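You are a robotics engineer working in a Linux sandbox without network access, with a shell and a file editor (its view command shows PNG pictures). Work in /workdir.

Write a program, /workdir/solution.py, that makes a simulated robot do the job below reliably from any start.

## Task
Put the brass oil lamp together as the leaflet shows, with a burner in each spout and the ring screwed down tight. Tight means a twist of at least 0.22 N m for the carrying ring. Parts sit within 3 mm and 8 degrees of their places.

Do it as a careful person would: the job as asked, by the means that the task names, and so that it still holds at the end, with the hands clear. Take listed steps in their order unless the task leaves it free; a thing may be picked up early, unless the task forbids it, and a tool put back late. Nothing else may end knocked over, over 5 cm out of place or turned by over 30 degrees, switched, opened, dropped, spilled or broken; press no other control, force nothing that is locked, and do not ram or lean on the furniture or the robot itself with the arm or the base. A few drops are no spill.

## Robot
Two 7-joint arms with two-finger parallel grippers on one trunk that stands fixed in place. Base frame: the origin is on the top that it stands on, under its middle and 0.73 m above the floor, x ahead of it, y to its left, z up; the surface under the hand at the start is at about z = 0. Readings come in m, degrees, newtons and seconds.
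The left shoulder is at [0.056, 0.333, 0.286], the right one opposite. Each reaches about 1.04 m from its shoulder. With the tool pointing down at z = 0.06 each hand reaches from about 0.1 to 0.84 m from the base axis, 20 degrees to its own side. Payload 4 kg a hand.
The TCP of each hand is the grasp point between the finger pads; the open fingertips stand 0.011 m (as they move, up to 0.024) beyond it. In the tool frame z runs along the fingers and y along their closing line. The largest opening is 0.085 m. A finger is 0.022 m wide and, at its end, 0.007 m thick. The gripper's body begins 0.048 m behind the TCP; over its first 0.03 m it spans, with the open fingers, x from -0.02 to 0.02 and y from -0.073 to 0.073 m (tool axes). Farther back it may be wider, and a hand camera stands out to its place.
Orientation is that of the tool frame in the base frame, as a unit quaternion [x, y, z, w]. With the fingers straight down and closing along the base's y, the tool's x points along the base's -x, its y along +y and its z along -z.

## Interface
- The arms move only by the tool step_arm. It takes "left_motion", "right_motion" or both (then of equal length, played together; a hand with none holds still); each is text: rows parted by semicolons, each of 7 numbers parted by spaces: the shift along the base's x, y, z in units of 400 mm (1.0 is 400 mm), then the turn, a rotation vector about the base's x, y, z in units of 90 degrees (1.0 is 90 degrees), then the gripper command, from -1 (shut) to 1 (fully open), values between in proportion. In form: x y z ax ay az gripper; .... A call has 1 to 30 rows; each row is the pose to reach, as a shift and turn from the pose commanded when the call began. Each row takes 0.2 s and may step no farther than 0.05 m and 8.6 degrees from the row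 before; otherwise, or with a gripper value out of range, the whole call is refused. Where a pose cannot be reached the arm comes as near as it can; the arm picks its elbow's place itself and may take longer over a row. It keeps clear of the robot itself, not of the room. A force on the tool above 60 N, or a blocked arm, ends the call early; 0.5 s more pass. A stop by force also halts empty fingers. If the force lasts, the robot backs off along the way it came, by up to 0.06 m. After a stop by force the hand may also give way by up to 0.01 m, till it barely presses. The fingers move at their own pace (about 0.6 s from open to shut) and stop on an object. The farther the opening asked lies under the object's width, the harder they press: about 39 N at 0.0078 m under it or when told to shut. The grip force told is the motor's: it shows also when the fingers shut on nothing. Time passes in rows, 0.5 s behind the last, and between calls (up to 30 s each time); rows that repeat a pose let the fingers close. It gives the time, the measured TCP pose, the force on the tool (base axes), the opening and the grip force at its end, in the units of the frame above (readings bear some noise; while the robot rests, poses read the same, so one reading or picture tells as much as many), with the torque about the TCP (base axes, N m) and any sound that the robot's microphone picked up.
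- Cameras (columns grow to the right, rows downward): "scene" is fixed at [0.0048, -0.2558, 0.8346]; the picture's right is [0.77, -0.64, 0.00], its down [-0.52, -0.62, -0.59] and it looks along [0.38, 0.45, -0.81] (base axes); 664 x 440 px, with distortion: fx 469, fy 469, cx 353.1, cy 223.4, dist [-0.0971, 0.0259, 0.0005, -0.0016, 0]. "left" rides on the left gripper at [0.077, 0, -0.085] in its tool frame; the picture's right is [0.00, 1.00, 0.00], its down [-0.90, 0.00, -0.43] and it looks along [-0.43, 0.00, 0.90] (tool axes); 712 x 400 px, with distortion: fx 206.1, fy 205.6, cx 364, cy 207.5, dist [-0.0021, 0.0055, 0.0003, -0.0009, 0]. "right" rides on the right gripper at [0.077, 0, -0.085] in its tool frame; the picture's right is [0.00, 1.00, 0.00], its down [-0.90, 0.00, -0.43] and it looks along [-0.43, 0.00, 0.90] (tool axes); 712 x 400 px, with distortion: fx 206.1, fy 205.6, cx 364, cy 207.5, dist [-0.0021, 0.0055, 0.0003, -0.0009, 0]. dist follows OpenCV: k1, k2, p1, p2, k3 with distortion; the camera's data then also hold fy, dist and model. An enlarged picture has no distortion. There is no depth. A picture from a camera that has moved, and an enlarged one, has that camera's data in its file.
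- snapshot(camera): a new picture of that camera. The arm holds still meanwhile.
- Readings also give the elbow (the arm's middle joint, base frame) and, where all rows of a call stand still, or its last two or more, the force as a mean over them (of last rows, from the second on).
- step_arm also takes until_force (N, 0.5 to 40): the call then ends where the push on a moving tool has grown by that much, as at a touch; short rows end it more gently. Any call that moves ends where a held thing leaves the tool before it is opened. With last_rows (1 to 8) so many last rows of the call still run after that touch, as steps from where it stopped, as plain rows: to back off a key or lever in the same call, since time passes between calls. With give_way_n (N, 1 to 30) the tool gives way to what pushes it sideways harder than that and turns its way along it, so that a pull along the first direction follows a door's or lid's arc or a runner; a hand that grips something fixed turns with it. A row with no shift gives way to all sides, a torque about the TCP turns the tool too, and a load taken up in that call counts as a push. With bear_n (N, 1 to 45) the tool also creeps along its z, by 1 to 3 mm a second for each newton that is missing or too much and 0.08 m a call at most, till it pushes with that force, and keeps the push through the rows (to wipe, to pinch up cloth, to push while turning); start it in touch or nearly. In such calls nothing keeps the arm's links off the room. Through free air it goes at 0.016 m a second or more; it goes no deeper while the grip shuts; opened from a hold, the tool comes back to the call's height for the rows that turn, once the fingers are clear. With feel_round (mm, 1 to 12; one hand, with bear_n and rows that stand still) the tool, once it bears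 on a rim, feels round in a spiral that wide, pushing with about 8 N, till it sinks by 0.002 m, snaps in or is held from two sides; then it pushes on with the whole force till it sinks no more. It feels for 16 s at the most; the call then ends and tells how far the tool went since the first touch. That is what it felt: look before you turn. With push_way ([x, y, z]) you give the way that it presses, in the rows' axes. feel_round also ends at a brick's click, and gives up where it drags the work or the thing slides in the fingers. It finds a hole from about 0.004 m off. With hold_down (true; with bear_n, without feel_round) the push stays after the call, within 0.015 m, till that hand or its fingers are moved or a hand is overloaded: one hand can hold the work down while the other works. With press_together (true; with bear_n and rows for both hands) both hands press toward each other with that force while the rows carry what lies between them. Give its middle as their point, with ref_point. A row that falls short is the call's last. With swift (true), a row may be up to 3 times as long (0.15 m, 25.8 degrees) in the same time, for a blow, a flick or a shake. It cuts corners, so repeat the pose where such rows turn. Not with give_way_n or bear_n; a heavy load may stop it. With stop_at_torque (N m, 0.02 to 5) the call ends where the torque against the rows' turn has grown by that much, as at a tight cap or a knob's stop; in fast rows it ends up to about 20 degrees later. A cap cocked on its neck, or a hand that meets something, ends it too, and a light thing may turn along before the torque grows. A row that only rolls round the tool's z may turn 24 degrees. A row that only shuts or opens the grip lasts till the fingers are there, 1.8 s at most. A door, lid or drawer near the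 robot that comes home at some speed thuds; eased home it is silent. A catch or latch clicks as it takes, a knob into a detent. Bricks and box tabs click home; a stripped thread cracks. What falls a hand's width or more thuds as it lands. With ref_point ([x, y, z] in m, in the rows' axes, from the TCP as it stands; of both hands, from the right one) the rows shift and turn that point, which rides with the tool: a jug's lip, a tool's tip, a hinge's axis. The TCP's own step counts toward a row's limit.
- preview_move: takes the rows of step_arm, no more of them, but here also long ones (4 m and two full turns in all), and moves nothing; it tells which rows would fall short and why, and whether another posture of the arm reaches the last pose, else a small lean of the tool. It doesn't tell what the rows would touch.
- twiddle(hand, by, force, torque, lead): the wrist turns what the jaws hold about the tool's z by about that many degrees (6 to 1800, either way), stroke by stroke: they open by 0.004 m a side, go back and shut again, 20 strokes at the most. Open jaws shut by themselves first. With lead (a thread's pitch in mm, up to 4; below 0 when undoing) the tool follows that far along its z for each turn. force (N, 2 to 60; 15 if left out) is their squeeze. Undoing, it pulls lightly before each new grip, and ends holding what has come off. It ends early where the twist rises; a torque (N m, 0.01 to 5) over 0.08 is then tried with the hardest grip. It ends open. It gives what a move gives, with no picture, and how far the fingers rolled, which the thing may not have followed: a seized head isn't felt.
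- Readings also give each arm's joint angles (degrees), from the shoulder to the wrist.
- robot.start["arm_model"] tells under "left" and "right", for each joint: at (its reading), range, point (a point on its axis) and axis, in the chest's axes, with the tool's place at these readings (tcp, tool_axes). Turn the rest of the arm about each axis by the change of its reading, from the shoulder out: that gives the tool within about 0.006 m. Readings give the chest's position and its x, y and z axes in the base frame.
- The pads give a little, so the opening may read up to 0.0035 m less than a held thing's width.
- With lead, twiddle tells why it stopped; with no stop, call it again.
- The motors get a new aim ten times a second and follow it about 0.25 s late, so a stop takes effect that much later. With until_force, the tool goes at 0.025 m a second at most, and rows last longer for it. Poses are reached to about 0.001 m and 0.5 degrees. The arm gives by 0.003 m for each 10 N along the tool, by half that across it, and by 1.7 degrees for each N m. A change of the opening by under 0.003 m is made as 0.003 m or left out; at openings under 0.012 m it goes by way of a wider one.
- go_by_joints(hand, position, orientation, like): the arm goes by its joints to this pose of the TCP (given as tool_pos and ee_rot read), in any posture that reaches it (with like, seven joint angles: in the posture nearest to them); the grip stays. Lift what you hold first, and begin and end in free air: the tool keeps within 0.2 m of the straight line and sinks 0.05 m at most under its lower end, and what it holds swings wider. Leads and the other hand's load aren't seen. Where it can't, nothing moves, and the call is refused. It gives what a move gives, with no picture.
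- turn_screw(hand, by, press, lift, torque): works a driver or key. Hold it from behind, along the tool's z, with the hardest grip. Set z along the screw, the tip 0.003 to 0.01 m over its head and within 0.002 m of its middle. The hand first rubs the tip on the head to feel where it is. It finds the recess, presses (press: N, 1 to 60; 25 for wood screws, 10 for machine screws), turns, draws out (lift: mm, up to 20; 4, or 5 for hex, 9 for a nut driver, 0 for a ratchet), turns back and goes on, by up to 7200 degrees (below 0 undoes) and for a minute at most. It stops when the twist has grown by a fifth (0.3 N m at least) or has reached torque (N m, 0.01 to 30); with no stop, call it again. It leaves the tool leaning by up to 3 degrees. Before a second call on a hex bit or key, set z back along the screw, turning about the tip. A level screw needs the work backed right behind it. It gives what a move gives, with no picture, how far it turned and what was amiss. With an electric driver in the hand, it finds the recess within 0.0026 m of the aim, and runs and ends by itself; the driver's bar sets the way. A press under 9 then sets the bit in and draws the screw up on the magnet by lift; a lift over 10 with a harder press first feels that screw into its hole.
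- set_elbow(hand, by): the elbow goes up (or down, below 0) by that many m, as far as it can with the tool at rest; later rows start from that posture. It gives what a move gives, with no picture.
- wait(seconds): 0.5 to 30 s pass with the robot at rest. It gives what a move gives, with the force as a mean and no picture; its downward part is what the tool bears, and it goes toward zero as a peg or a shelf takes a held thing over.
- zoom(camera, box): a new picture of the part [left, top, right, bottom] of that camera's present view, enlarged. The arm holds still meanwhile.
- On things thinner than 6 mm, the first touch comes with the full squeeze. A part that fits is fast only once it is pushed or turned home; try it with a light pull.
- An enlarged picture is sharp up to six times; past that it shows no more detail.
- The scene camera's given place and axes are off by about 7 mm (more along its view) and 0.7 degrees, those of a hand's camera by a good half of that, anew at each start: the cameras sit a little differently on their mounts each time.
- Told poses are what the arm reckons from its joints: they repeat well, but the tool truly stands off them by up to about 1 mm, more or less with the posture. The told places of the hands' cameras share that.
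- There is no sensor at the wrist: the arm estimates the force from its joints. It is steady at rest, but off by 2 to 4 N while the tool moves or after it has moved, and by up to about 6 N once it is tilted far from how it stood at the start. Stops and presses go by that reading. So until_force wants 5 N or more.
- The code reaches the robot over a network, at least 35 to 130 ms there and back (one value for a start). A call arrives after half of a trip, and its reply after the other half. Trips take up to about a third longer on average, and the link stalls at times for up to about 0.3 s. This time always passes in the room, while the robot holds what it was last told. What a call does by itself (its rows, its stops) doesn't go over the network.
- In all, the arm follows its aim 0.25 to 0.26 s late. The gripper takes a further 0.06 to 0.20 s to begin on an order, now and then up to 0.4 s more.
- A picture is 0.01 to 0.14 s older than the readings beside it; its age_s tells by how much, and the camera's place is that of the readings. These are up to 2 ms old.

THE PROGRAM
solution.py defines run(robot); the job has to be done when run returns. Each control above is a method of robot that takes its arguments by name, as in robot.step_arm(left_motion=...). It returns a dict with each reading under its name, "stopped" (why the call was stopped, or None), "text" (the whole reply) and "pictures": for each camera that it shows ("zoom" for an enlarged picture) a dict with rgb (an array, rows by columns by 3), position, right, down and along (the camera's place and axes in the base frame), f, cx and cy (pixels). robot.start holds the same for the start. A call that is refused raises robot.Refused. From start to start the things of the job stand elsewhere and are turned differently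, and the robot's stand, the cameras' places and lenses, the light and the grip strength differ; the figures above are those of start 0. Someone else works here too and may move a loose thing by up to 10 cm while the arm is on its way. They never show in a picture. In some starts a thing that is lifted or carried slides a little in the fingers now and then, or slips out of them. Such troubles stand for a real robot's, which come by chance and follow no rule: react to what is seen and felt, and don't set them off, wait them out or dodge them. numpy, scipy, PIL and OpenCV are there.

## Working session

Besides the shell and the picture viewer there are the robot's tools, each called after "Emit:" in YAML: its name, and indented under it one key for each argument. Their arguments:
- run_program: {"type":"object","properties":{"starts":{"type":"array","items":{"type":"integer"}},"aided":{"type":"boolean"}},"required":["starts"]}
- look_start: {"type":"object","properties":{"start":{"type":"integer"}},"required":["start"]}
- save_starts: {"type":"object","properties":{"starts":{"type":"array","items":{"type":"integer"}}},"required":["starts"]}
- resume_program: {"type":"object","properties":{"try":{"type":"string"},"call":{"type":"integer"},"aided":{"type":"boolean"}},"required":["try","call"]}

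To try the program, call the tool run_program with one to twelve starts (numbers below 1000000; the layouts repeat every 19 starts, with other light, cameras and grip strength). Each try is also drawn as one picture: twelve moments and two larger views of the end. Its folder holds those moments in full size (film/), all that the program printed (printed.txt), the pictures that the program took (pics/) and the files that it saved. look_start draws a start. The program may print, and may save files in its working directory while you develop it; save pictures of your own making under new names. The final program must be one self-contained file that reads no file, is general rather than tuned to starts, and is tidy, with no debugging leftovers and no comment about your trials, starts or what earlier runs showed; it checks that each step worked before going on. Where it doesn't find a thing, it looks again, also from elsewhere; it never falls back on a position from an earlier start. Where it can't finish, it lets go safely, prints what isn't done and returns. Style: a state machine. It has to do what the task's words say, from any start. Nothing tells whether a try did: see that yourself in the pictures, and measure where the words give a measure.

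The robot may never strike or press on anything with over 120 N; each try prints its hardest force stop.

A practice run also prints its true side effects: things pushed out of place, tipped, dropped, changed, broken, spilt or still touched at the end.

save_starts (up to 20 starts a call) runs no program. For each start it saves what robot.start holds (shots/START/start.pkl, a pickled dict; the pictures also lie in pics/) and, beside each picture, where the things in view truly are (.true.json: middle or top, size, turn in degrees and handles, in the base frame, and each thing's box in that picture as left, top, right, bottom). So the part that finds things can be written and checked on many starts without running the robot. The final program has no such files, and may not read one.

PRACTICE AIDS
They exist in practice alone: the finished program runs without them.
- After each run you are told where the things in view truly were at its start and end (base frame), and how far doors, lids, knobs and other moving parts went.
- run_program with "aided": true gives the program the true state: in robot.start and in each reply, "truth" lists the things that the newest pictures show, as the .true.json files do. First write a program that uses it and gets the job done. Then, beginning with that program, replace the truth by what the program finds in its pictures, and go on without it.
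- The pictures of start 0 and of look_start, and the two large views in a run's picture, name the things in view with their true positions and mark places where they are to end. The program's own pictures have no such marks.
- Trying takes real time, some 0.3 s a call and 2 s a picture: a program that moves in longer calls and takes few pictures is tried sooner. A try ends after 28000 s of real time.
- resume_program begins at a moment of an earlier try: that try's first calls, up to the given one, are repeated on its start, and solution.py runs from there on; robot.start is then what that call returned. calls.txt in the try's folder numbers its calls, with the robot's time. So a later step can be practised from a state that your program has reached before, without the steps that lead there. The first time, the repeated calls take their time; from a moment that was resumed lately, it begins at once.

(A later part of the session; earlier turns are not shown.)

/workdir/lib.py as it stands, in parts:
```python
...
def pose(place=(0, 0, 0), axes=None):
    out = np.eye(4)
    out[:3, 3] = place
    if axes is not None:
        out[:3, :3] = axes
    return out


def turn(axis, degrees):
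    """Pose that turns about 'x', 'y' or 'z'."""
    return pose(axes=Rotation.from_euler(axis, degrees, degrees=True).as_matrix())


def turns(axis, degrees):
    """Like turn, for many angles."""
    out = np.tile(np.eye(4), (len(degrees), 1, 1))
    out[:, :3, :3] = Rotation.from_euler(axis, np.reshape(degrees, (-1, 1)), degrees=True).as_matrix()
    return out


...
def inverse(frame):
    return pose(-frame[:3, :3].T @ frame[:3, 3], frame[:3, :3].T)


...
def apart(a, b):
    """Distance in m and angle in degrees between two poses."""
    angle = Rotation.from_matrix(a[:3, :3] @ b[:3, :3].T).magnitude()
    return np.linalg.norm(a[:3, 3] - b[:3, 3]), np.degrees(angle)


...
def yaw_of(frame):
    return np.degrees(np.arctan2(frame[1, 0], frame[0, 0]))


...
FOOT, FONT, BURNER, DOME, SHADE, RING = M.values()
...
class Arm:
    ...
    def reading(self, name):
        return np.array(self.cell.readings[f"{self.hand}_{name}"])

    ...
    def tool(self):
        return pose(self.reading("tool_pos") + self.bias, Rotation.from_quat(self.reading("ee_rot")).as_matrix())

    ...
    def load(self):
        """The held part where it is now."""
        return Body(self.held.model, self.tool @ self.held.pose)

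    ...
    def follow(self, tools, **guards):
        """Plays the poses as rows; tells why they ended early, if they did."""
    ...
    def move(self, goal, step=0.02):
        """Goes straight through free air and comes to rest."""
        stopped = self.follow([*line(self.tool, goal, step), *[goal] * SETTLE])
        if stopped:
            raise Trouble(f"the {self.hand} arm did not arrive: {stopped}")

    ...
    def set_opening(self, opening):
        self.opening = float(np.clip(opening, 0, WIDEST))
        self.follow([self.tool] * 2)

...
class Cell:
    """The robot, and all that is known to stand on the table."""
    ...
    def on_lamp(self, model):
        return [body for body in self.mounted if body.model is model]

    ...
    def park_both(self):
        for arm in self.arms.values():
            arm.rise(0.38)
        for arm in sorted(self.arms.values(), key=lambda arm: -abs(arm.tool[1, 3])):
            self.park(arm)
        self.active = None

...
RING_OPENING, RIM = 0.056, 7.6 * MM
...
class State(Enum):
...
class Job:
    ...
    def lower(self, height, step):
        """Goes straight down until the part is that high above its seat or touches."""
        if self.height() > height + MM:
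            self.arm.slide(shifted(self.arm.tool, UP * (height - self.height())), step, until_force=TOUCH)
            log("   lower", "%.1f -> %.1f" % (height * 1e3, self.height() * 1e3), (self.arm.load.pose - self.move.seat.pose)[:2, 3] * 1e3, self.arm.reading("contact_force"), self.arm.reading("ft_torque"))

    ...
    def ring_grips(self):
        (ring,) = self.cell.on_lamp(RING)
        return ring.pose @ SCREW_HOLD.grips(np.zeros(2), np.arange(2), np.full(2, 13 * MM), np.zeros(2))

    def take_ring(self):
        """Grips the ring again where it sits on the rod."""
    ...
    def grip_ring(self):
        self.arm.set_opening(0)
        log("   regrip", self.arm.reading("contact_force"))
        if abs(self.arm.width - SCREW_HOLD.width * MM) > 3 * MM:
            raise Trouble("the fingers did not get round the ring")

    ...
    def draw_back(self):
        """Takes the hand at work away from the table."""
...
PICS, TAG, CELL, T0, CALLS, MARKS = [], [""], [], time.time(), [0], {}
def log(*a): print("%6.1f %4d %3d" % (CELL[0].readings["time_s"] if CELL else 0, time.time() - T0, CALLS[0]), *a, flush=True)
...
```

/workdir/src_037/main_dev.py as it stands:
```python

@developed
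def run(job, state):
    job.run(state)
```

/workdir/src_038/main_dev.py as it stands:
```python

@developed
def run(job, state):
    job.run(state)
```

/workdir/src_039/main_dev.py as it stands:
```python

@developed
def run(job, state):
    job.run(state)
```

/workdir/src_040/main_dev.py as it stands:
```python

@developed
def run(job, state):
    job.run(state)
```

```bash
cd /workdir && cat src/m3_vision.py
```

```text
# ---------------------------------------------------------------- pictures

def ramp(values, low, high):
    return np.clip((values - low) / (high - low), 0, 1)


def hues(rgb):
    """Red against green, and green against blue, as logarithms."""
    r, g, b = np.moveaxis(np.log(cv2.GaussianBlur(rgb.astype(np.float32), (0, 0), 0.8) + 6), -1, 0)
    return r - g, g - b


def table_hue(rgb):
    """The table is the greenest thing in sight: its hue tells the camera's colour cast."""
    red, yellow = hues(rgb)
    green = red < np.percentile(red, 12) + 0.04
    return float(np.median(red[green])), float(np.median(yellow[green]))


def stuff_masks(rgb, cast):
    """How much each pixel looks like brass, wood and paper, 0 to 1."""
    red, yellow = (hue - table for hue, table in zip(hues(rgb), cast))
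    gold = yellow - 0.55 * red
    glint = np.maximum(ramp(rgb[..., 0], 225, 248) * ramp(yellow, 0.0, 0.08) * ramp(red, 0.05, 0.1),
                       ramp(rgb[..., :2].min(-1), 238, 250))
    return dict(brass=np.maximum(ramp(gold, 0.2, 0.42) * ramp(red, 0.02, 0.1), glint),
                wood=ramp(red, 0.25, 0.35), paper=ramp(gold, -0.04, -0.1))


class View:
    """An enlarged picture with the pose of its camera.  doubt: how far that pose may be off, against other views."""

    def __init__(self, picture, mount, cast, doubt=0.2 * MM):
        self.rgb = picture["rgb"].astype(np.float32)
        self.masks = stuff_masks(self.rgb, cast)
        self.f, self.centre = picture["f"], np.array([picture["cx"], picture["cy"]])
        self.size = np.array(self.rgb.shape[1::-1])
        axes = np.array([picture[k] for k in ("right", "down", "along")]).T
        self.told = pose(picture["position"], Rotation.from_matrix(axes).as_matrix())
        self.doubt = doubt
        self.tool, self.blockers, self.blank = None, [], np.False_
        self.remount(mount)

    def remount(self, mount):
        self.mount, self.camera = mount, self.told @ mount

    @property
    def eye(self):
        return self.camera[:3, 3]

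    def project(self, points):
        local = (points - self.eye) @ self.camera[:3, :3]
        return self.centre + self.f * local[..., :2] / np.maximum(local[..., 2:], 1e-3)

    def rays(self, pixels):
        flat = (np.asarray(pixels, float) - self.centre) / self.f
        return np.insert(flat, 2, 1, axis=-1) @ self.camera[:3, :3].T

    def shows(self, pixels, border=0):
        return ((pixels >= border) & (pixels <= self.size - 1 - border)).all(-1)

    def scale(self, point):
        """Pixels per m at that point."""
        return self.f / max((point - self.eye) @ self.camera[:3, 2], 1e-3)


def visible_edges(view, body, others=(), creases=True, spacing=4.0):
    """The body's edges as the view shows them: points, pixels, outward normals, is-outline."""
    points, tangents, first, second = np.moveaxis(body.model.edges, 1, 0)
    eye = carry(inverse(body.pose), view.eye)
    sight = eye - points
    front1, front2 = np.einsum("ij,ij->i", first, sight) > 0, np.einsum("ij,ij->i", second, sight) > 0
    outline = front1 != front2
    sharp = front1 & front2 & (np.einsum("ij,ij->i", first, second) < 0.3) & creases
    keep = np.flatnonzero(outline | sharp)
    world = carry(body.pose, points[keep])
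    pixels = view.project(world)
    inside = view.shows(pixels, 3)
    keep, world, pixels = keep[inside], world[inside], pixels[inside]
    if len(keep):
        free = ~body.model.hides(points[keep], eye)
        keep, world, pixels = keep[free], world[free], pixels[free]
        few = thinned(pixels, spacing)
        for other in [*others, *view.blockers]:
            few = few[~other.hides(world[few], view.eye)]
        keep, world, pixels = keep[few], world[few], pixels[few]
    axes = body.pose[:3, :3].T
    along = view.project(world + tangents[keep] @ axes * 1e-4) - pixels
    normals = unit(along[:, ::-1] * [1, -1])
    outward = view.project(world + (first[keep] + second[keep]) @ axes * 1e-4) - pixels
    normals *= np.where(np.einsum("ij,ij->i", normals, outward) < 0, -1, 1)[:, None]
    return world, pixels, normals, outline[keep], keep


@dataclass
class Matches:
    """For each edge point: how its pixel moves with the body, and the edges that the picture offers."""
    slopes: np.ndarray
    offsets: np.ndarray
    scores: np.ndarray
    outline: np.ndarray
    scale: float


def match_edges(view, body, reach, others=()):
    """Searches along the normals of the predicted edges, reach m to either side."""
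    scale = view.scale(body.middle)
    creases = reach * scale < 12 or reach < 1.5 * MM
    world, pixels, normals, outline, keep = visible_edges(view, body, others, creases)
    if len(world) < 4:
        return Matches(np.zeros((0, 6)), np.zeros((0, 4)), np.zeros((0, 4)), np.zeros(0, bool), scale)
    span = int(np.clip(reach * scale, 3, 90)) + 4
    steps = np.arange(-span, span + 0.25, 0.5)
    lines = pixels[:, None] + steps[:, None] * normals[:, None]
    aside = (normals[:, ::-1] * [1, -1])[:, None]

    def sample(image):
        return np.mean([cv2.remap(image, (lines + k * aside).astype(np.float32), None, cv2.INTER_LINEAR,
                                  borderMode=cv2.BORDER_REPLICATE) for k in (-1.2, 0, 1.2)], axis=0)

    colour, stuff = sample(view.rgb), sample(view.masks[body.model.stuff])
    change = np.linalg.norm(ndimage.gaussian_filter1d(colour, 1.6, axis=1, order=1), axis=2)
    level = ndimage.uniform_filter1d(colour.mean(2), 9, axis=1) + 30
    peak = np.zeros(change.shape, bool)
    peak[:, 8:-8] = ((change >= np.roll(change, 1, 1)) & (change > np.roll(change, -1, 1)))[:, 8:-8]
    stuff = ndimage.uniform_filter1d(stuff, 5, axis=1)
    inner, outer = np.roll(stuff, 5, 1), np.roll(stuff, -5, 1)
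    kind = 0.25 * np.maximum(inner, outer) * creases + outline[:, None] * np.maximum(inner - outer, 0)
    score = ramp(change / level, 0.004, 0.03) * kind * peak * view.shows(lines, 2)
    best = np.argsort(-score, axis=1)[:, :4]
    before, at, after = (np.take_along_axis(change, np.clip(best + k, 0, len(steps) - 1), 1) for k in (-1, 0, 1))
    offsets = steps[best] + 0.25 * (after - before) / np.maximum(2 * at - before - after, 1e-6)
    local = (world - view.eye) @ view.camera[:3, :3]
    pull = np.c_[normals, -np.einsum("ij,ij->i", normals, local[:, :2]) / local[:, 2]] * view.f / local[:, 2:]
    pull = pull @ view.camera[:3, :3].T @ body.pose[:3, :3]
    slopes = np.c_[pull, np.cross(carry(inverse(body.pose), world), pull)]
    out = Matches(slopes, offsets, np.take_along_axis(score, best, 1), outline, scale)
    out.keep = keep
    return out


def solve_matches(matches, slopes, reach, stiffness, pull):
    """Step that brings the predicted edges onto the pictured ones, against a spring."""
    offsets, scores = (np.concatenate([getattr(m, k) for m in matches]) for k in ("offsets", "scores"))
    scale = np.concatenate([np.full(len(m.scores), m.scale) for m in matches])
    slopes = np.concatenate(slopes)
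    step = np.zeros(len(pull))
    for width in np.geomspace(reach, reach / 4, 7):
        width = np.maximum(width * scale, 1.0)[:, None]
        misses = offsets - (slopes @ step)[:, None]
        likely = scores * np.exp(-0.5 * (misses / width) ** 2)
        weights = likely * likely.max(1, keepdims=True) / (likely.sum(1, keepdims=True) + 1e-6) / (4 + width ** 2)
        information = (slopes * weights.sum(1)[:, None]).T @ slopes + stiffness
        step = np.linalg.solve(information, slopes.T @ (weights * offsets).sum(1) + pull)
    return step


def agreement(matches):
    """Share of the predicted outline that has a pictured edge right on it."""
    hits = [((np.abs(m.offsets) < max(1.5, 0.3 * MM * m.scale)) & (m.scores > 0.05)).any(1)[m.outline] for m in matches]
    hits = np.concatenate(hits)
    return hits.mean() if len(hits) >= 12 else 0.0


def leeway(shifts, turns):
    """How far a fit may stray: along three axes (mm) and about them (degrees)."""
    return np.r_[np.multiply(shifts, np.ones(3)) * MM, np.radians(turns) * np.ones(3)]


LOOSE, FIXED = leeway(15, 20), leeway(0.001, 0.0001)
ON_TABLE = leeway((20, 20, 1), (0.01, 0.01, 10))
FIRM = leeway((0.6, 0.8, 0.6), (0.4, 1.0, 0.4))
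SLIPPED = [leeway((0.7, 0.8, 4), (1, 4, spin)) for spin in (1, 6)]
LOST, FAIR, SURE = 0.45, 0.6, 0.82
SWELL = 0.2 * MM


def fit_pose(views, body, reach, slack=None, others=(), frame=None, sway=None):
    """Moves the body onto its edges in the views, straying by about slack in the frame.  Also gives the agreement.

    Each view may show the body a little aside, a little larger or smaller, and with swollen edges.
    With sway, the views come from one camera, whose mount may be off by about so much and is corrected too.
    """
    slack = (ON_TABLE if body.model.stands else LOOSE) if slack is None else slack
    frame = pose(body.middle) if frame is None else frame
    ways = [np.c_[view.camera[:3, :2], (body.middle - view.eye) / body.model.radius] for view in views]
    doubts = np.ravel([(view.doubt, view.doubt, SWELL, SWELL) for view in views])
    stiffness = np.diag(np.r_[slack, FIXED if sway is None else sway, doubts] ** -2.0)
    home, change, offsets = inverse(frame) @ body.pose, np.eye(4), np.zeros((len(views), 4))

    def matched(reach):
        return [match_edges(view, Body(body.model, shifted(frame @ change @ home, way @ offset[:3])), reach, others)
                for view, way, offset in zip(views, ways, offsets)]

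    for now in np.geomspace(reach, 0.5 * MM, 3 + int(np.log2(reach / MM + 1) * 1.5)):
        matches, slopes, back = matched(now), [], inverse(frame @ change @ home)
        for k, (view, match) in enumerate(zip(views, matches)):
            own = np.zeros((len(match.slopes), len(views), 4))
            own[:, k] = np.c_[match.slopes[:, :3] @ back[:3, :3] @ ways[k], match.outline * match.scale]
            slopes.append(np.c_[match.slopes @ adjoint(back @ frame), -match.slopes @ adjoint(back @ view.camera),
                                own.reshape(-1, offsets.size)])
        strayed = np.r_[step_of(change), step_of(views[0].mount) * (sway is not None), offsets.ravel()]
        step = solve_matches(matches, slopes, now, stiffness, -stiffness @ strayed)
        change, offsets = twist(step[:6]) @ change, offsets + step[12:].reshape(-1, 4) * (1, 1, 1, 0)
        for view in views if sway is not None else ():
            view.remount(view.mount @ twist(step[6:12]))
    return Body(body.model, frame @ change @ home), agreement(matched(0.5 * MM))


def best_fit(views, guesses, reach, slack=None, others=(), frame=None, enough=SURE):
    """Tries the guesses in turn until one fits well."""
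    fits = []
    for guess in guesses:
        fits.append(fit_pose(views, guess, reach, slack, others, frame))
        if fits[-1][1] > enough:
            break
    return max(fits, key=lambda fit: fit[1])


def fit_load(view, load, pinch, rng):
    """Fits a held part, which may have slid down or swung about the pinch, whose y is the closing line."""
    seen, agrees = fit_pose([view], load, 2 * MM, FIRM, frame=pinch)
    frame, angular = pinch @ turn("y", np.degrees(np.arctan2(-pinch[2, 0], -pinch[2, 2]))), bool(load.model.folds)
    slides = [pose((0, 0, depth * MM)) for depth in (3, 6, 9, 12)]
    swings = [pose((rng.normal() * MM, 0, spread * rng.uniform(-3, 16) * MM)) @ turn("y", spread ** 3 * rng.normal() * 18)
              @ turn("z", rng.normal() * 6 * angular) for spread in np.linspace(0.3, 1, 30)]
    best, merit = (seen, agrees), agrees
    for slip, enough in [(slide, 0.97) for slide in slides] + [(swing, 0.85) for swing in swings]:
        if merit > enough:
            break
        guess = Body(load.model, frame @ slip @ inverse(frame) @ load.pose)
        slid, better = fit_pose([view], guess, 3 * MM, SLIPPED[angular], frame=frame)
        before, after = (carry(body.pose, load.model.sparse) for body in (seen, slid))
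        shown = np.linalg.norm(np.cross(after - before, unit(before - view.eye)), axis=1).max()
        swing = np.degrees(np.arccos(np.clip(seen.pose[:3, 2] @ slid.pose[:3, 2], -1, 1)))
        doubt = 0 if shown < 1.5 * MM else 0.25 * (1 - agrees) + 0.012 * max(swing - 1.5, 0) + 0.002 * shown / MM
        if better - doubt > merit and (better > FAIR or not doubt):
            best, merit = (slid if doubt else seen, better), better - doubt
    return best


def brass_share(views, body, others, slack=0.0):
    """How much of the body shows as brass, where it has nothing before it and no other brass behind; nan if unseen."""
    points = carry(body.pose, body.model.sparse)
    points, hits = points[::1 + len(points) // 150], []
    for view in views:
        shown = view.shows(view.project(points), 4)
        for other in [*others, *view.blockers]:
            beyond = 2 if other in others and other.model.stuff == "brass" else 1
            shown[shown] = ~other.hides(view.eye + beyond * (points[shown] - view.eye), view.eye)
        columns, rows = view.project(points[shown]).round().astype(int).T
        size = 5 + 2 * int(slack * view.scale(body.middle))
        hits += list(cv2.dilate(view.masks["brass"], np.ones((size, size), np.uint8))[rows, columns] > 0.4)
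    return np.mean(hits) if len(hits) > 0.3 * len(points) else np.nan


# ---------------------------------------------------------------- finding things

WITHIN_REACH = np.array([[0.02, -0.62], [0.78, 0.62]])


def silhouette(view, bodies):
    mask = np.zeros(view.size[::-1], np.uint8)
    for body in bodies:
        for piece in (piece for solid in body.model.solids for piece in solid.pieces()):
            pixels = view.project(carry(body.pose, piece)).clip(-2e4, 2e4)
            cv2.fillConvexPoly(mask, cv2.convexHull(np.round(pixels).astype(np.int32)), 1)
    return mask


def mark_blank(views, leaflet, blank):
    """Adds to a map of the leaflet's lowest strip where it is blank, and marks that in the views: brass there is real."""
    rows, columns = blank.shape
    flat = np.float32([(0, 0), (columns, 0), (columns, rows), (0, rows)])
    warps = [cv2.getPerspectiveTransform(flat, np.float32(view.project(carry(leaflet.pose, LEAFLET_STRIP)))) for view in views]
    for view, warp in zip(views, warps):
        paper = cv2.warpPerspective(view.masks["paper"], warp, (columns, rows), flags=cv2.WARP_INVERSE_MAP)
        blank |= cv2.erode(paper, np.ones((5, 5), np.uint8)) > 0.3
    for view, warp in zip(views, warps):
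        view.blank = cv2.warpPerspective(blank.astype(np.uint8), warp, view.size.tolist()) > 0


class Evidence:
    """For each view, how far every pixel lies from stuff that the known bodies do not account for."""

    def __init__(self, views, stuff, known):
        self.views, self.gaps = views, []
        for view in views:
            printed = [body for body in known if body.model is LEAFLET]
            solid = [body for body in (*known, *view.blockers) if isinstance(body, Body) and body not in printed]
            covered = cv2.dilate(silhouette(view, printed) * ~view.blank | silhouette(view, solid), np.ones((7, 7), np.uint8)) > 0
            seen = view.masks[stuff] > 0.4
            gaps = cv2.distanceTransform((~seen | covered).astype(np.uint8), cv2.DIST_L2, 3) * view.eye[2] / view.f
            gaps[covered & seen] = gaps[[0, -1]] = gaps[:, [0, -1]] = -1
            self.gaps.append(np.minimum(gaps, 1).astype(np.float32))

    def at(self, points, tolerance):
        """How well the views bear out stuff at these points, 0 to 1.  It takes two views to be sure."""
        total = count = 0
        for view, gaps in zip(self.views, self.gaps):
            pixels = (view.project(points) + 0.5).clip(0, view.size - 1).astype(np.int32)
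            gap = gaps[pixels[..., 1], pixels[..., 0]]
            total, count = total + (gap >= 0) / (1 + np.square(gap / tolerance)), count + (gap >= 0)
        return (total + 0.3 * np.maximum(2 - count, 0)) / np.maximum(count, 2)

    def seeds(self, model, count, area, rng):
        """Random resting poses that put some point of the model where the stuff is seen: axes and places."""
        tilts = rng.uniform(0, 180, count) * (rng.random(count) < (0 if model.stands else 0.8))
        spins = rng.uniform(0, 360, (2, count))
        axes = Rotation.from_euler("ZYZ", np.c_[spins[0], tilts, spins[1]], degrees=True).as_matrix()
        points = rng.permutation(model.sparse)[:64] @ np.swapaxes(axes, 1, 2)
        anchors = points[np.arange(count), rng.integers(64, size=count)]
        lifts = 0 if model.stands else rng.choice([0, 0.008, 0.016], count) - points[..., 2].min(1)
        heights, spots = anchors[:, 2] + lifts, np.full((count, 3), -1.0)
        for k, (view, gaps) in enumerate(zip(self.views, self.gaps)):
            rays = view.rays(np.argwhere(gaps == 0)[:, ::-1])
            rays = rays[within(view.eye - view.eye[2] * rays / rays[:, 2:], area + [[-0.05], [0.05]])]
            if len(rays):
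                own = slice(k, None, len(self.views))
                rays = rng.choice(rays, len(spots[own]))
                spots[own] = view.eye + rays * ((heights[own] - view.eye[2]) / rays[:, 2])[:, None]
        good = within(spots - anchors, area) & (self.at(spots, 4 * MM) > 0.7)
        return axes[good], (spots - anchors)[good]


def within(points, area):
    return ((points[..., :2] > area[0]) & (points[..., :2] < area[1])).all(-1)


def varied_best(scores, kinds, penalty):
    """Order of falling score, where each further one of a kind counts for less."""
    order = np.argsort(-scores)
    kinds = np.unique(kinds[order], axis=0, return_inverse=True)[1].ravel()
    by_kind = np.argsort(kinds, kind="stable")
    ranks = np.empty(len(order))
    ranks[by_kind] = np.arange(len(order)) - np.searchsorted(kinds[by_kind], kinds[by_kind])
    return order[np.argsort(penalty * np.log1p(ranks) - scores[order])]


def likely_poses(evidence, model, area, rng):
    """Poses that lie best within the evidence, by random search."""
    axes, places = evidence.seeds(model, 30000, area, rng)
    if not len(axes):
        return []
    samples = model.samples(100, rng)
    free = np.array([1, 1, 0, 0, 0, 1]) if model.stands else np.ones(6)

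    def scored(axes, places, count, tolerance):
        points = samples[:count] @ np.swapaxes(axes, -1, -2) + places[..., None, :]
        scores = evidence.at(points, tolerance).mean(-1)
        if model.beside is not None:
            scores -= 0.5 * evidence.at(model.beside @ np.swapaxes(axes, -1, -2) + places[..., None, :], 2 * MM).mean(-1)
        return scores + 20 * np.minimum(points[..., 2].min(-1) + 3 * MM, 0)

    scores = scored(axes, places, 24, 0.15 * model.radius)
    for keep, spread in zip(np.geomspace(500, 50, 12).astype(int), np.geomspace(0.15, 0.03, 12)):
        kinds = np.c_[(places + axes @ model.middle)[:, :2] / 0.05, axes[:, :, 2] * 1.2].round()
        order = varied_best(scores, kinds, 0.04)[:keep]
        axes, places = axes[order], places[order]
        steps = rng.normal(size=(len(axes), 10, 6)) * free * spread * np.repeat([0.7 * model.radius, 1.3], 3)
        steps[:, 0] = 0
        turned = Rotation.from_rotvec(steps[..., 3:].reshape(-1, 3)).as_matrix().reshape(-1, 10, 3, 3) @ axes[:, None]
        moved = places[:, None] + steps[..., :3] + (axes[:, None] - turned) @ model.middle
        scores = scored(turned, moved, 40 if keep > 150 else 100, max(spread * model.radius, 1.5 * MM))
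        best = np.arange(len(axes)), scores.argmax(1)
        axes, places, scores = turned[best], moved[best], scores[best]
    return [Body(model, pose(places[k], axes[k])) for k in np.argsort(-scores)]


def misfit(body, other):
    """How far, at most, the one body's surface lies from the other's."""
    return other.distance(carry(body.pose, body.model.sparse)).max()


def around(body, reach):
    return body.middle[:2] + [[-reach], [reach]]


def best_match(model, evidence, known, rng, area):
    fits, tried = [(None, 0)], []
    for guess in likely_poses(evidence, model, area, rng):
        if len(fits) > 10 or fits[-1][1] > SURE:
            break
        if all(misfit(guess, other) > 0.12 * model.radius for other in tried):
            body, agrees = fit_pose(evidence.views, guess, 0.02 * model.radius ** 0.5, others=known)
            cover = evidence.at(carry(body.pose, model.sparse), 2 * MM).mean()
            if DEBUG: print('   ', model.name, body.middle * 1e3, '%.0f' % tilt_of(body.pose), '%.2f %.2f' % (agrees, cover))
            tried += [guess, body]
            fits.append((body, agrees * ramp(cover, 0.3, 0.45)))
    return max(fits, key=lambda fit: fit[1])


def find(model, views, known, rng, area=WITHIN_REACH):
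    """The best match for one more thing of this model in the views, or None."""
    evidence = Evidence(views, model.stuff, known)
    fits = [best_match(model, evidence, known, rng, area)]
    if 0 < fits[0][1] < SURE:
        fits.append(best_match(model, evidence, known, rng, around(fits[0][0], 0.5 * model.radius + 0.015)))
    body, agrees = max(fits, key=lambda fit: fit[1])
    return body if agrees > 0.5 and within(body.middle, area) else None


DEBUG = False
```

```bash
cd /workdir && cat mk.sh && cat > src/main_jolt.py <<'E'

WATCH = {}
def watch(cell):
    plain = cell.call
    def call(name, **a):
        r = plain(name, **a)
        if TAG[0] in ("SCREW", "TIGHTEN", "UNDO", "TAKE_RING") and name == "step_arm":
            t = [b for b in r.get("truth") or [] if "wick" in b["name"]]
            now = [(b["yaw"], b["tilt"]) for b in t]
            text = r["text"]
            sound = [s for s in text.replace("\n", ". ").split(". ") if "ound" in s and "round" not in s][:2]
            old = WATCH.get("now", now)
            d = [round((y[0] - x[0] + 180) % 360 - 180, 1) for x, y in zip(old, now)]
            import inspect as I
            who = "/".join(f.function for f in I.stack()[2:5])
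            jolt = len(d) and (np.ptp(d) > 1.5 or any(abs(x[1] - y[1]) > 2 for x, y in zip(old, now)))
            log("      JOLT" if jolt else "      w", who, d, [round(x[1]) for x in now], cell.active.reading("contact_force"), cell.active.reading("ft_torque"), cell.active.tool[:3, 3] * 1e3, sound)
            WATCH["now"] = now
            if "text" not in WATCH: WATCH["text"] = 1; log(text[:1500])
        return r
    Cell.call = lambda self, name, **a: call(name, **a)

@developed
def run(job, state):
    watch(job.cell)
    job.run(state)
    for k in range(12 if job.tight else 0):
        try:
            TAG[0] = "TAKE_RING"; log("== cycle", k); WATCH.pop("now", None)
            job.take_ring(); arm = job.arm; TAG[0] = "UNDO"
            if arm.wrist < -20:
                arm.set_opening(RING_OPENING); arm.follow([arm.tool @ turn("z", a) for a in np.linspace(20, 180, 9)])
                grip = min(job.ring_grips(), key=lambda grip: apart(grip, arm.tool)[1]); arm.move(grip); job.grip_ring()
            (ring,) = job.cell.on_lamp(RING); axis, start = pose(ring.pose[:3, 3]), arm.tool
            arm.follow([arm.tool] * 8, bear_n=20)
            arm.follow([*axis @ turns("z", np.linspace(3, 110, 24)) @ inverse(axis) @ start], bear_n=20)
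            ring.pose = ring.pose @ turn("z", yaw_of(arm.tool) - yaw_of(start))
            job.ring_turned, state = 1000, State.SCREW
            for _ in range(8):
                TAG[0] = state.name; log("==", state.name)
                state = getattr(job, state.name.lower())()
                if state is State.CHECK: break
        except Trouble as e:
            log("cycle trouble", e); job.draw_back()
    job.cell.park_both()
E
cat lib.py src/main_jolt.py > solution.py && python -c "import ast;ast.parse(open('solution.py').read())" && python - <<'E'
import pickle
V=pickle.load(open('/workdir/runs/040_start40/views.pkl','rb'));print(V[-1]['truth'][2])
E
```

```text
#!/bin/sh
./build.sh; cat lib.py src/main_dev.py > solution.py; python3 -c "import ast;ast.parse(open('solution.py').read())"
{'name': 'wick burner', 'centre': [0.385, -0.128, 0.144], 'size': [0.016, 0.016, 0.034], 'yaw': 166.0, 'tilt': 23, 'foot_top_z': [0.125, 0.164]}
```

Emit:
run_program:
  starts: [57,58,59,60,61,62,48,49]
  aided: true

```text
start 57: the program ran to its end; ended at 1804 s after 920 calls; force stops 0; side effects: none; picture: runs/042_start57/film.png
truly, at the start (base frame, m): lamp foot middle [0.395, 0.141, 0.111], turned -68.0 degrees; lamp font middle [0.315, 0.383, 0.039], turned -50.0 degrees; wick burner middle [0.387, 0.028, 0.017], turned -94.0 degrees; wick burner middle [0.167, -0.033, 0.017], turned 49.0 degrees; wick burner middle [0.34, -0.008, 0.023], turned -90.0 degrees; wick burner middle [0.34, -0.06, 0.023], turned -90.0 degrees; font dome middle [0.503, 0.41, 0.036], turned 105.0 degrees; shade holder middle [0.395, -0.09, 0.04], turned 93.0 degrees; carrying ring middle [0.301, -0.157, 0.013], turned 84.0 degrees; burner board middle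 [0.385, -0.06, 0.013], turned -90.0 degrees; lamp leaflet middle [0.606, 0.15, 0.133], turned -90.0 degrees; pegged board middle [0.385, 0.36, 0.013], turned -90.0 degrees
truly, at the end (base frame, m): lamp foot middle [0.398, 0.141, 0.111], turned -69.0 degrees; lamp font middle [0.398, 0.141, 0.123], turned -151.0 degrees; wick burner middle [0.341, 0.109, 0.141], turned -83.0 degrees; wick burner middle [0.431, 0.085, 0.141], turned 78.0 degrees; wick burner middle [0.456, 0.173, 0.141], turned -65.0 degrees; wick burner middle [0.366, 0.198, 0.141], turned -58.0 degrees; font dome middle [0.398, 0.141, 0.166], turned 48.0 degrees; shade holder middle [0.399, 0.141, 0.21], turned 119.0 degrees; carrying ring middle [0.398, 0.141, 0.241], turned -11.0 degrees
end t=1803 mounted=8 tight=True troubles=['tighten: the ring cannot be turned any farther']

start 58: the program ran to its end; ended at 2149 s after 1081 calls; force stops 0; side effects: none; picture: runs/042_start58/film.png
truly, at the start (base frame, m): lamp foot middle [0.355, -0.141, 0.111], turned -131.0 degrees; lamp font middle [0.352, 0.16, 0.025], turned -166.0 degrees; wick burner middle [0.285, -0.308, 0.023], turned -90.0 degrees; wick burner middle [0.167, -0.327, 0.017], turned 121.0 degrees; wick burner middle [0.34, -0.308, 0.023], turned -90.0 degrees; wick burner middle [0.34, -0.36, 0.023], turned -90.0 degrees; font dome middle [0.479, 0.161, 0.028], turned 121.0 degrees; shade holder middle [0.373, -0.491, 0.024], turned 162.0 degrees; carrying ring middle [0.441, -0.341, 0.024], turned 129.0 degrees; burner board middle [0.385, -0.36, 0.013], turned -90.0 degrees; lamp leaflet middle [0.606, -0.15, 0.133], turned -90.0 degrees; pegged board middle [0.385, 0.06, 0.013], turned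 -90.0 degrees
truly, at the end (base frame, m): lamp foot middle [0.368, -0.135, 0.111], turned -146.0 degrees; lamp font middle [0.369, -0.135, 0.123], turned -162.0 degrees; wick burner middle [0.307, -0.155, 0.141], turned -117.0 degrees; wick burner middle [0.478, -0.045, 0.008], turned -45.0 degrees; wick burner middle [0.414, -0.23, 0.008], turned -127.0 degrees; wick burner middle [0.348, -0.072, 0.141], turned -86.0 degrees; font dome middle [0.369, -0.135, 0.166], turned -1.0 degrees; shade holder middle [0.369, -0.135, 0.21], turned -161.0 degrees; carrying ring middle [0.368, -0.135, 0.241], turned -50.0 degrees
end t=2149 mounted=8 tight=True troubles=['check: a burner is not on the lamp', 'aim: a part slipped out of the right hand', 'survey: the foot is not where it was', 'survey: the foot is not where it was', 'survey: the foot is not where it was']

start 59: the program ran to its end; ended at 1813 s after 820 calls; force stops 0; side effects: none; picture: runs/042_start59/film.png
truly, at the start (base frame, m): lamp foot middle [0.348, -0.068, 0.111], turned -5.0 degrees; lamp font middle [0.288, 0.137, 0.039], turned 75.0 degrees; wick burner middle [0.283, -0.15, 0.008], turned -180.0 degrees; wick burner middle [0.19, -0.251, 0.017], turned 168.0 degrees; wick burner middle [0.356, -0.152, 0.008], turned 2.0 degrees; wick burner middle [0.309, -0.393, 0.017], turned -163.0 degrees; font dome middle [0.427, 0.192, 0.036], turned 150.0 degrees; shade holder middle [0.434, -0.334, 0.04], turned -103.0 degrees; carrying ring middle [0.312, -0.233, 0.024], turned 25.0 degrees; burner board middle [0.387, -0.257, 0.013], turned -89.0 degrees; lamp leaflet middle [0.604, -0.042, 0.133], turned -89.0 degrees; pegged board middle [0.378, 0.163, 0.013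], turned -89.0 degrees
truly, at the end (base frame, m): lamp foot middle [0.35, -0.066, 0.111], turned -5.0 degrees; lamp font middle [0.35, -0.065, 0.123], turned 105.0 degrees; wick burner middle [0.414, -0.049, 0.141], turned -31.0 degrees; wick burner middle [0.286, -0.082, 0.141], turned -169.0 degrees; wick burner middle [0.367, -0.129, 0.141], turned -68.0 degrees; wick burner middle [0.333, -0.002, 0.141], turned -75.0 degrees; font dome middle [0.35, -0.066, 0.166], turned 125.0 degrees; shade holder middle [0.35, -0.066, 0.21], turned -77.0 degrees; carrying ring middle [0.35, -0.066, 0.241], turned -34.0 degrees
end t=1813 mounted=8 tight=True troubles=[]

start 60: the program ran to its end; ended at 1657 s after 845 calls; force stops 0; side effects: none; picture: runs/042_start60/film.png
truly, at the start (base frame, m): lamp foot middle [0.337, 0.121, 0.111], turned -79.0 degrees; lamp font middle [0.249, 0.415, 0.025], turned -160.0 degrees; wick burner middle [0.335, -0.001, 0.008], turned -178.0 degrees; wick burner middle [0.171, -0.128, 0.017], turned -118.0 degrees; wick burner middle [0.213, 0.008, 0.008], turned 11.0 degrees; wick burner middle [0.29, -0.11, 0.023], turned -90.0 degrees; font dome middle [0.453, 0.447, 0.016], turned -154.0 degrees; shade holder middle [0.372, -0.147, 0.04], turned 59.0 degrees; carrying ring middle [0.283, -0.203, 0.017], turned -168.0 degrees; pegged board middle [0.335, 0.31, 0.013], turned -90.0 degrees; burner board middle [0.335, -0.11, 0.013], turned -90.0 degrees; lamp leaflet middle [0.556, 0.1, 0.133], turned -90.0 degrees
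truly, at the end (base frame, m): lamp foot middle [0.341, 0.121, 0.111], turned -80.0 degrees; lamp font middle [0.341, 0.121, 0.123], turned 29.0 degrees; wick burner middle [0.398, 0.153, 0.141], turned 74.0 degrees; wick burner middle [0.309, 0.179, 0.141], turned -153.0 degrees; wick burner middle [0.243, 0.003, 0.008], turned -110.0 degrees; wick burner middle [0.372, 0.064, 0.141], turned -76.0 degrees; font dome middle [0.341, 0.121, 0.166], turned -106.0 degrees; shade holder middle [0.34, 0.121, 0.21], turned 118.0 degrees; carrying ring middle [0.341, 0.121, 0.241], turned 177.0 degrees
end t=1656 mounted=8 tight=True troubles=[]

start 61: the program ran to its end; ended at 1791 s after 907 calls; force stops 0; side effects: none; picture: runs/042_start61/film.png
truly, at the start (base frame, m): lamp foot middle [0.312, 0.102, 0.111], turned -128.0 degrees; lamp font middle [0.25, 0.383, 0.039], turned 117.0 degrees; wick burner middle [0.204, -0.022, 0.017], turned 11.0 degrees; wick burner middle [0.106, -0.075, 0.017], turned 173.0 degrees; wick burner middle [0.29, -0.058, 0.023], turned -90.0 degrees; wick burner middle [0.319, -0.256, 0.017], turned -53.0 degrees; font dome middle [0.42, 0.31, 0.036], turned -90.0 degrees; shade holder middle [0.417, -0.231, 0.021], turned -6.0 degrees; carrying ring middle [0.285, -0.178, 0.024], turned 151.0 degrees; burner board middle [0.335, -0.11, 0.013], turned -90.0 degrees; lamp leaflet middle [0.556, 0.1, 0.133], turned -90.0 degrees; pegged board middle [0.335, 0.31, 0.013], turned -90.0 degrees
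truly, at the end (base frame, m): lamp foot middle [0.313, 0.102, 0.111], turned -127.0 degrees; lamp font middle [0.313, 0.102, 0.123], turned 0.0 degrees; wick burner middle [0.378, 0.102, 0.141], turned 15.0 degrees; wick burner middle [0.313, 0.168, 0.141], turned -106.0 degrees; wick burner middle [0.247, 0.103, 0.141], turned -90.0 degrees; wick burner middle [0.312, 0.036, 0.141], turned 2.0 degrees; font dome middle [0.313, 0.102, 0.166], turned -102.0 degrees; shade holder middle [0.313, 0.102, 0.21], turned 90.0 degrees; carrying ring middle [0.313, 0.102, 0.241], turned -5.0 degrees
end t=1791 mounted=8 tight=True troubles=['aim: a part slipped out of the right hand', 'pick: a part slipped out of the left hand']

start 62: the program ran to its end; ended at 1730 s after 804 calls; force stops 0; side effects: none; picture: runs/042_start62/film.png
truly, at the start (base frame, m): lamp foot middle [0.32, 0.096, 0.111], turned 17.0 degrees; lamp font middle [0.248, 0.384, 0.039], turned 106.0 degrees; wick burner middle [0.201, -0.048, 0.017], turned 178.0 degrees; wick burner middle [0.125, -0.111, 0.017], turned 176.0 degrees; wick burner middle [0.298, -0.022, 0.017], turned 92.0 degrees; wick burner middle [0.29, -0.11, 0.023], turned -90.0 degrees; font dome middle [0.387, 0.368, 0.036], turned -32.0 degrees; shade holder middle [0.363, -0.183, 0.04], turned -107.0 degrees; carrying ring middle [0.284, -0.218, 0.008], turned -73.0 degrees; lamp leaflet middle [0.556, 0.1, 0.133], turned -90.0 degrees; pegged board middle [0.335, 0.31, 0.013], turned -90.0 degrees; burner board middle [0.335, -0.11, 0.013], turned -90.0 degrees
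truly, at the end (base frame, m): lamp foot middle [0.322, 0.084, 0.111], turned 5.0 degrees; lamp font middle [0.322, 0.084, 0.123], turned 87.0 degrees; wick burner middle [0.325, 0.149, 0.141], turned -138.0 degrees; wick burner middle [0.317, 0.018, 0.141], turned 41.0 degrees; wick burner middle [0.259, 0.131, 0.008], turned 5.0 degrees; wick burner middle [0.387, 0.079, 0.141], turned -139.0 degrees; font dome middle [0.322, 0.084, 0.166], turned -119.0 degrees; shade holder middle [0.322, 0.084, 0.21], turned -94.0 degrees; carrying ring middle [0.322, 0.084, 0.241], turned 158.0 degrees
end t=1730 mounted=8 tight=True troubles=[]

start 48: the program ran to its end; ended at 1720 s after 836 calls; force stops 0; side effects: none; picture: runs/042_start48/film.png
truly, at the start (base frame, m): lamp foot middle [0.405, -0.082, 0.111], turned -88.0 degrees; lamp font middle [0.322, 0.132, 0.039], turned -32.0 degrees; wick burner middle [0.285, -0.208, 0.023], turned -90.0 degrees; wick burner middle [0.18, -0.307, 0.017], turned 128.0 degrees; wick burner middle [0.235, -0.185, 0.008], turned -89.0 degrees; wick burner middle [0.34, -0.26, 0.023], turned -90.0 degrees; font dome middle [0.521, 0.256, 0.028], turned -180.0 degrees; shade holder middle [0.445, -0.26, 0.04], turned -90.0 degrees; carrying ring middle [0.361, -0.349, 0.015], turned -106.0 degrees; lamp leaflet middle [0.606, -0.05, 0.133], turned -90.0 degrees; burner board middle [0.385, -0.26, 0.013], turned -90.0 degrees; pegged board middle [0.385, 0.16, 0.013], turned -90.0 degrees
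truly, at the end (base frame, m): lamp foot middle [0.408, -0.081, 0.111], turned -86.0 degrees; lamp font middle [0.408, -0.081, 0.123], turned 10.0 degrees; wick burner middle [0.419, -0.146, 0.141], turned -56.0 degrees; wick burner middle [0.473, -0.069, 0.141], turned -114.0 degrees; wick burner middle [0.396, -0.016, 0.141], turned -15.0 degrees; wick burner middle [0.343, -0.092, 0.141], turned -35.0 degrees; font dome middle [0.408, -0.081, 0.166], turned 117.0 degrees; shade holder middle [0.408, -0.081, 0.21], turned -81.0 degrees; carrying ring middle [0.408, -0.081, 0.241], turned -33.0 degrees
truly, parts that move: pink pastry box inner wall turns from 90 (shut) to 0 (open) degrees: 0 at the start, 0 to 0 on the way, 0 at the end
end t=1719 mounted=8 tight=True troubles=[]

start 49: the program ran to its end; ended at 1775 s after 898 calls; force stops 0; side effects: none; picture: runs/042_start49/film.png
truly, at the start (base frame, m): lamp foot middle [0.404, 0.143, 0.111], turned -20.0 degrees; lamp font middle [0.297, 0.419, 0.039], turned 71.0 degrees; wick burner middle [0.251, 0.021, 0.017], turned 139.0 degrees; wick burner middle [0.185, -0.024, 0.017], turned -45.0 degrees; wick burner middle [0.32, 0.062, 0.008], turned -171.0 degrees; wick burner middle [0.3, -0.201, 0.017], turned 51.0 degrees; font dome middle [0.45, 0.319, 0.036], turned -23.0 degrees; shade holder middle [0.405, -0.035, 0.04], turned 79.0 degrees; carrying ring middle [0.435, -0.171, 0.008], turned -149.0 degrees; pegged board middle [0.385, 0.36, 0.013], turned -90.0 degrees; burner board middle [0.385, -0.06, 0.013], turned -90.0 degrees; lamp leaflet middle [0.606, 0.15, 0.133], turned -90.0 degrees
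truly, at the end (base frame, m): lamp foot middle [0.409, 0.142, 0.111], turned -21.0 degrees; lamp font middle [0.408, 0.142, 0.123], turned -39.0 degrees; wick burner middle [0.357, 0.183, 0.141], turned -174.0 degrees; wick burner middle [0.502, 0.205, 0.008], turned -177.0 degrees; wick burner middle [0.46, 0.101, 0.141], turned 67.0 degrees; wick burner middle [0.367, 0.091, 0.141], turned 39.0 degrees; font dome middle [0.409, 0.142, 0.166], turned -53.0 degrees; shade holder middle [0.409, 0.142, 0.21], turned 141.0 degrees; carrying ring middle [0.409, 0.142, 0.241], turned 170.0 degrees
end t=1775 mounted=8 tight=True troubles=[]
```

```bash
cd /workdir && ./mk.sh; grep -c " w " runs/042_*/log.txt; grep "JOLT" runs/042_*/log.txt | sed 's/runs.042_start//; s/.log.txt//; s/  */ /g' | cut -c1-200; grep -m1 -A14 "      w " runs/042_start57/log.txt | cut -c1-200
```

```text
runs/042_start48/log.txt:342
runs/042_start49/log.txt:393
runs/042_start57/log.txt:397
runs/042_start58/log.txt:316
runs/042_start59/log.txt:320
runs/042_start60/log.txt:365
runs/042_start61/log.txt:317
runs/042_start62/log.txt:328
48:1122.8 1369 570 JOLT follow/set_opening/grip_ring [-1.0, 0.0, 0.0, 6.0] [0, 0, 0, 0] [-1.9 0.7 0.8] [-0.42 -0.04 -0.04] [405.01 -80.41 275.94] []
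49:1526.8 2054 767 JOLT follow/turn_ring/screw [0.0, 176.0, 0.0, 0.0] [0, 90, 0, 0] [ 0.1 -1. 0.4] [ 0.12 0.02 -0.21] [406.39 142.75 275.83] []
49:1551.5 2094 779 JOLT follow/run/run [0.0, 0.0, 0.0, -5.0] [0, 90, 0, 0] [-6.7 1.7 20.3] [0.38 0.07 0.07] [406.59 143.35 276.43] []
49:1740.9 2414 883 JOLT follow/set_opening/grip_ring [4.0, 0.0, 0.0, 0.0] [0, 90, 0, 0] [-1.4 1.3 -0.2] [0.13 0.02 0.27] [407.79 141.95 275.63] []
58: 996.9 1268 501 JOLT follow/turn_ring/screw [1.0, 11.0, 0.0, -7.0] [0, 22, 0, 90] [ 0.6 0. -1.2] [ 0. -0.11 -0.29] [ 354.51 -140.43 276.04] []
58:1715.0 1957 883 JOLT follow/run/run [0.0, 0.0, -54.0, 0.0] [0, 0, 90, 0] [-1.6 -0.7 21.4] [ 0.41 0.03 -0.03] [ 363.71 -137.03 275.94] []
58:1875.3 2188 955 JOLT follow/turn_ring/screw [-2.0, 0.0, 0.0, -1.0] [0, 0, 90, 0] [-2.1 -0.6 -0.4] [ 0.01 0. -0.4 ] [ 364.51 -136.03 275.34] []
58:1898.3 2213 966 JOLT follow/set_opening/grip_ring [0.0, -17.0, 0.0, 0.0] [0, 16, 90, 0] [1.3 2.4 0.6] [-0.09 0. -0.12] [ 365.41 -136.73 274.94] []
58:1899.7 2214 967 JOLT follow/set_opening/run [0.0, 85.0, 0.0, 0.0] [0, 90, 90, 0] [0.4 0.7 0.3] [-0.03 0.09 -0.14] [ 365.21 -137.03 275.84] []
58:1979.8 2333 1003 JOLT follow/turn_ring/screw [-2.0, 0.0, 0.0, -9.0] [0, 90, 90, 0] [-1.8 0.3 -0.4] [ 0.13 -0.07 -0.25] [ 366.51 -135.23 274.94] []
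59:1308.2 1506 589 JOLT follow/set_opening/grip_ring [-13.0, 0.0, 0.0, 0.0] [0, 0, 0, 0] [ 2. -2.2 -1.6] [ 0.43 0.21 -0.01] [348.08 -66.49 275.91] []
60:1126.5 1481 615 JOLT follow/turn_ring/screw [0.0, 0.0, 0.0, -5.0] [0, 0, 0, 0] [-2.3 -1.3 0.2] [ 0.08 -0.25 -0.16] [337.89 121.54 275.4 ] []
60:1293.8 1700 685 JOLT follow/run/run [0.0, 0.0, 0.0, -2.0] [0, 0, 0, 0] [-3. 3.6 21.3] [ 0.28 0.08 -0.01] [338.59 120.74 275.9 ] []
60:1402.1 1866 732 JOLT follow/turn_ring/screw [4.0, 0.0, 0.0, 3.0] [0, 0, 0, 22] [-0.5 -0.3 -0.7] [ 0.27 -0.17 -0.24] [339.19 120.84 275.7 ] []
60:1423.2 1889 742 JOLT follow/set_opening/grip_ring [0.0, 0.0, 0.0, 0.0] [0, 0, 0, 0] [ 0.3 -0.4 -0.3] [ 0.05 0.16 -0.03] [340.09 120.74 276.1 ] []
60:1462.6 1953 760 JOLT follow/set_opening/grip_ring [0.0, 0.0, 83.0, 0.0] [0, 0, 119, 0] [-0.1 1.1 0.9] [ 0.19 -0.13 0.02] [339.89 120.54 276.4 ] []
60:1464.0 1954 761 JOLT follow/set_opening/run [0.0, 0.0, -140.0, 0.0] [0, 0, 90, 0] [-0.8 -0.5 -0.1] [ 0.06 -0.15 0.03] [339.69 120.04 276.4 ] []
62:1169.6 1392 556 JOLT follow/set_opening/grip_ring [0.0, 0.0, 0.0, 2.0] [0, 0, 0, 0] [ 4.1 0. -0.2] [0.11 0.03 0.08] [320.28 96.38 276.85] []
62:1209.1 1438 573 JOLT follow/run/run [6.0, -1.0, 0.0, 0.0] [0, 0, 0, 0] [ 0.7 0.5 17.8] [0.03 0.08 0. ] [320.58 95.08 277.45] []
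62:1293.8 1529 611 JOLT follow/set_opening/grip_ring [0.0, 0.0, -10.0, 0.0] [0, 0, 0, 0] [-0.1 1.3 -0.9] [ 0.07 -0.09 0.02] [320.08 95.18 276.45] []
62:1304.3 1537 615 JOLT follow/set_opening/grip_ring [0.0, 0.0, 0.0, -14.0] [0, 0, 0, 0] [0.7 1. 0.7] [ 0.12 -0.11 -0.02] [320.18 95.08 277.45] []
62:1419.5 1693 667 JOLT follow/set_opening/grip_ring [0.0, 0.0, -102.0, 1.0] [0, 0, 90, 0] [1.1 2.1 0.8] [ 0.15 0.11 -0.03] [320.28 94.28 276.95] []
62:1443.0 1735 675 JOLT follow/turn_ring/screw [0.0, -2.0, 0.0, -1.0] [0, 0, 90, 0] [ 0.7 -0.3 -0.2] [ 0.16 -0.02 -0.3 ] [321.48 93.58 276.55] []
62:1494.3 1805 697 JOLT follow/turn_ring/screw [-2.0, -1.0, 0.0, -1.0] [0, 0, 90, 0] [ 1.1 -0.3 0.2] [ 0.07 -0.1 -0.17] [321.58 92.08 276.55] []
62:1600.1 1956 743 JOLT follow/turn_ring/screw [-2.0, -2.0, 0.0, -3.0] [0, 0, 90, 0] [ 2.1 -0.2 -1.3] [-0.09 -0.06 -0.01] [322.98 89.48 276.75] []
62:1712.7 2122 794 JOLT follow/turn_ring/screw [-5.0, -5.0, 0.0, -5.0] [0, 0, 90, 0] [ 0.5 -1.9 0.8] [-0.09 0.24 -0.2 ] [321.88 84.78 276.75] []
 872.0 1102 464       w follow/turn_ring/screw [0.0, 0.0, 0.0, 0.0] [0, 0, 0, 0] [ 1.1 -6.7 11.6] [-0.1   0.42 -0.13] [395.05 141.5  282.65] []
 872.0 1102 464 time_s: 872.0
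left_tool_pos: [0.301, 0.6201, 0.3788]
left_ee_rot: [0.925, 0.38, 0.0, 0.005]
left_contact_force: [1.2, 0.8, 1.9]
left_ft_torque: [-0.37, 0.27, -0.08]
left_width: 0.0344
left_gripper_force: 0.1
left_joint angles: [-8.1, 11.1, 53.6, 84.9, -9.3, 88.8, 16.7]
left_elbow: [0.144, 0.35, 0.698]
right_tool_pos: [0.3955, 0.141, 0.2823]
right_ee_rot: [0.516, 0.856, 0.007, -0.005]
right_contact_force: [1.1, -6.7, 11.6]
right_ft_torque: [-0.1, 0.42, -0.13]
right_width: 0.0081
```

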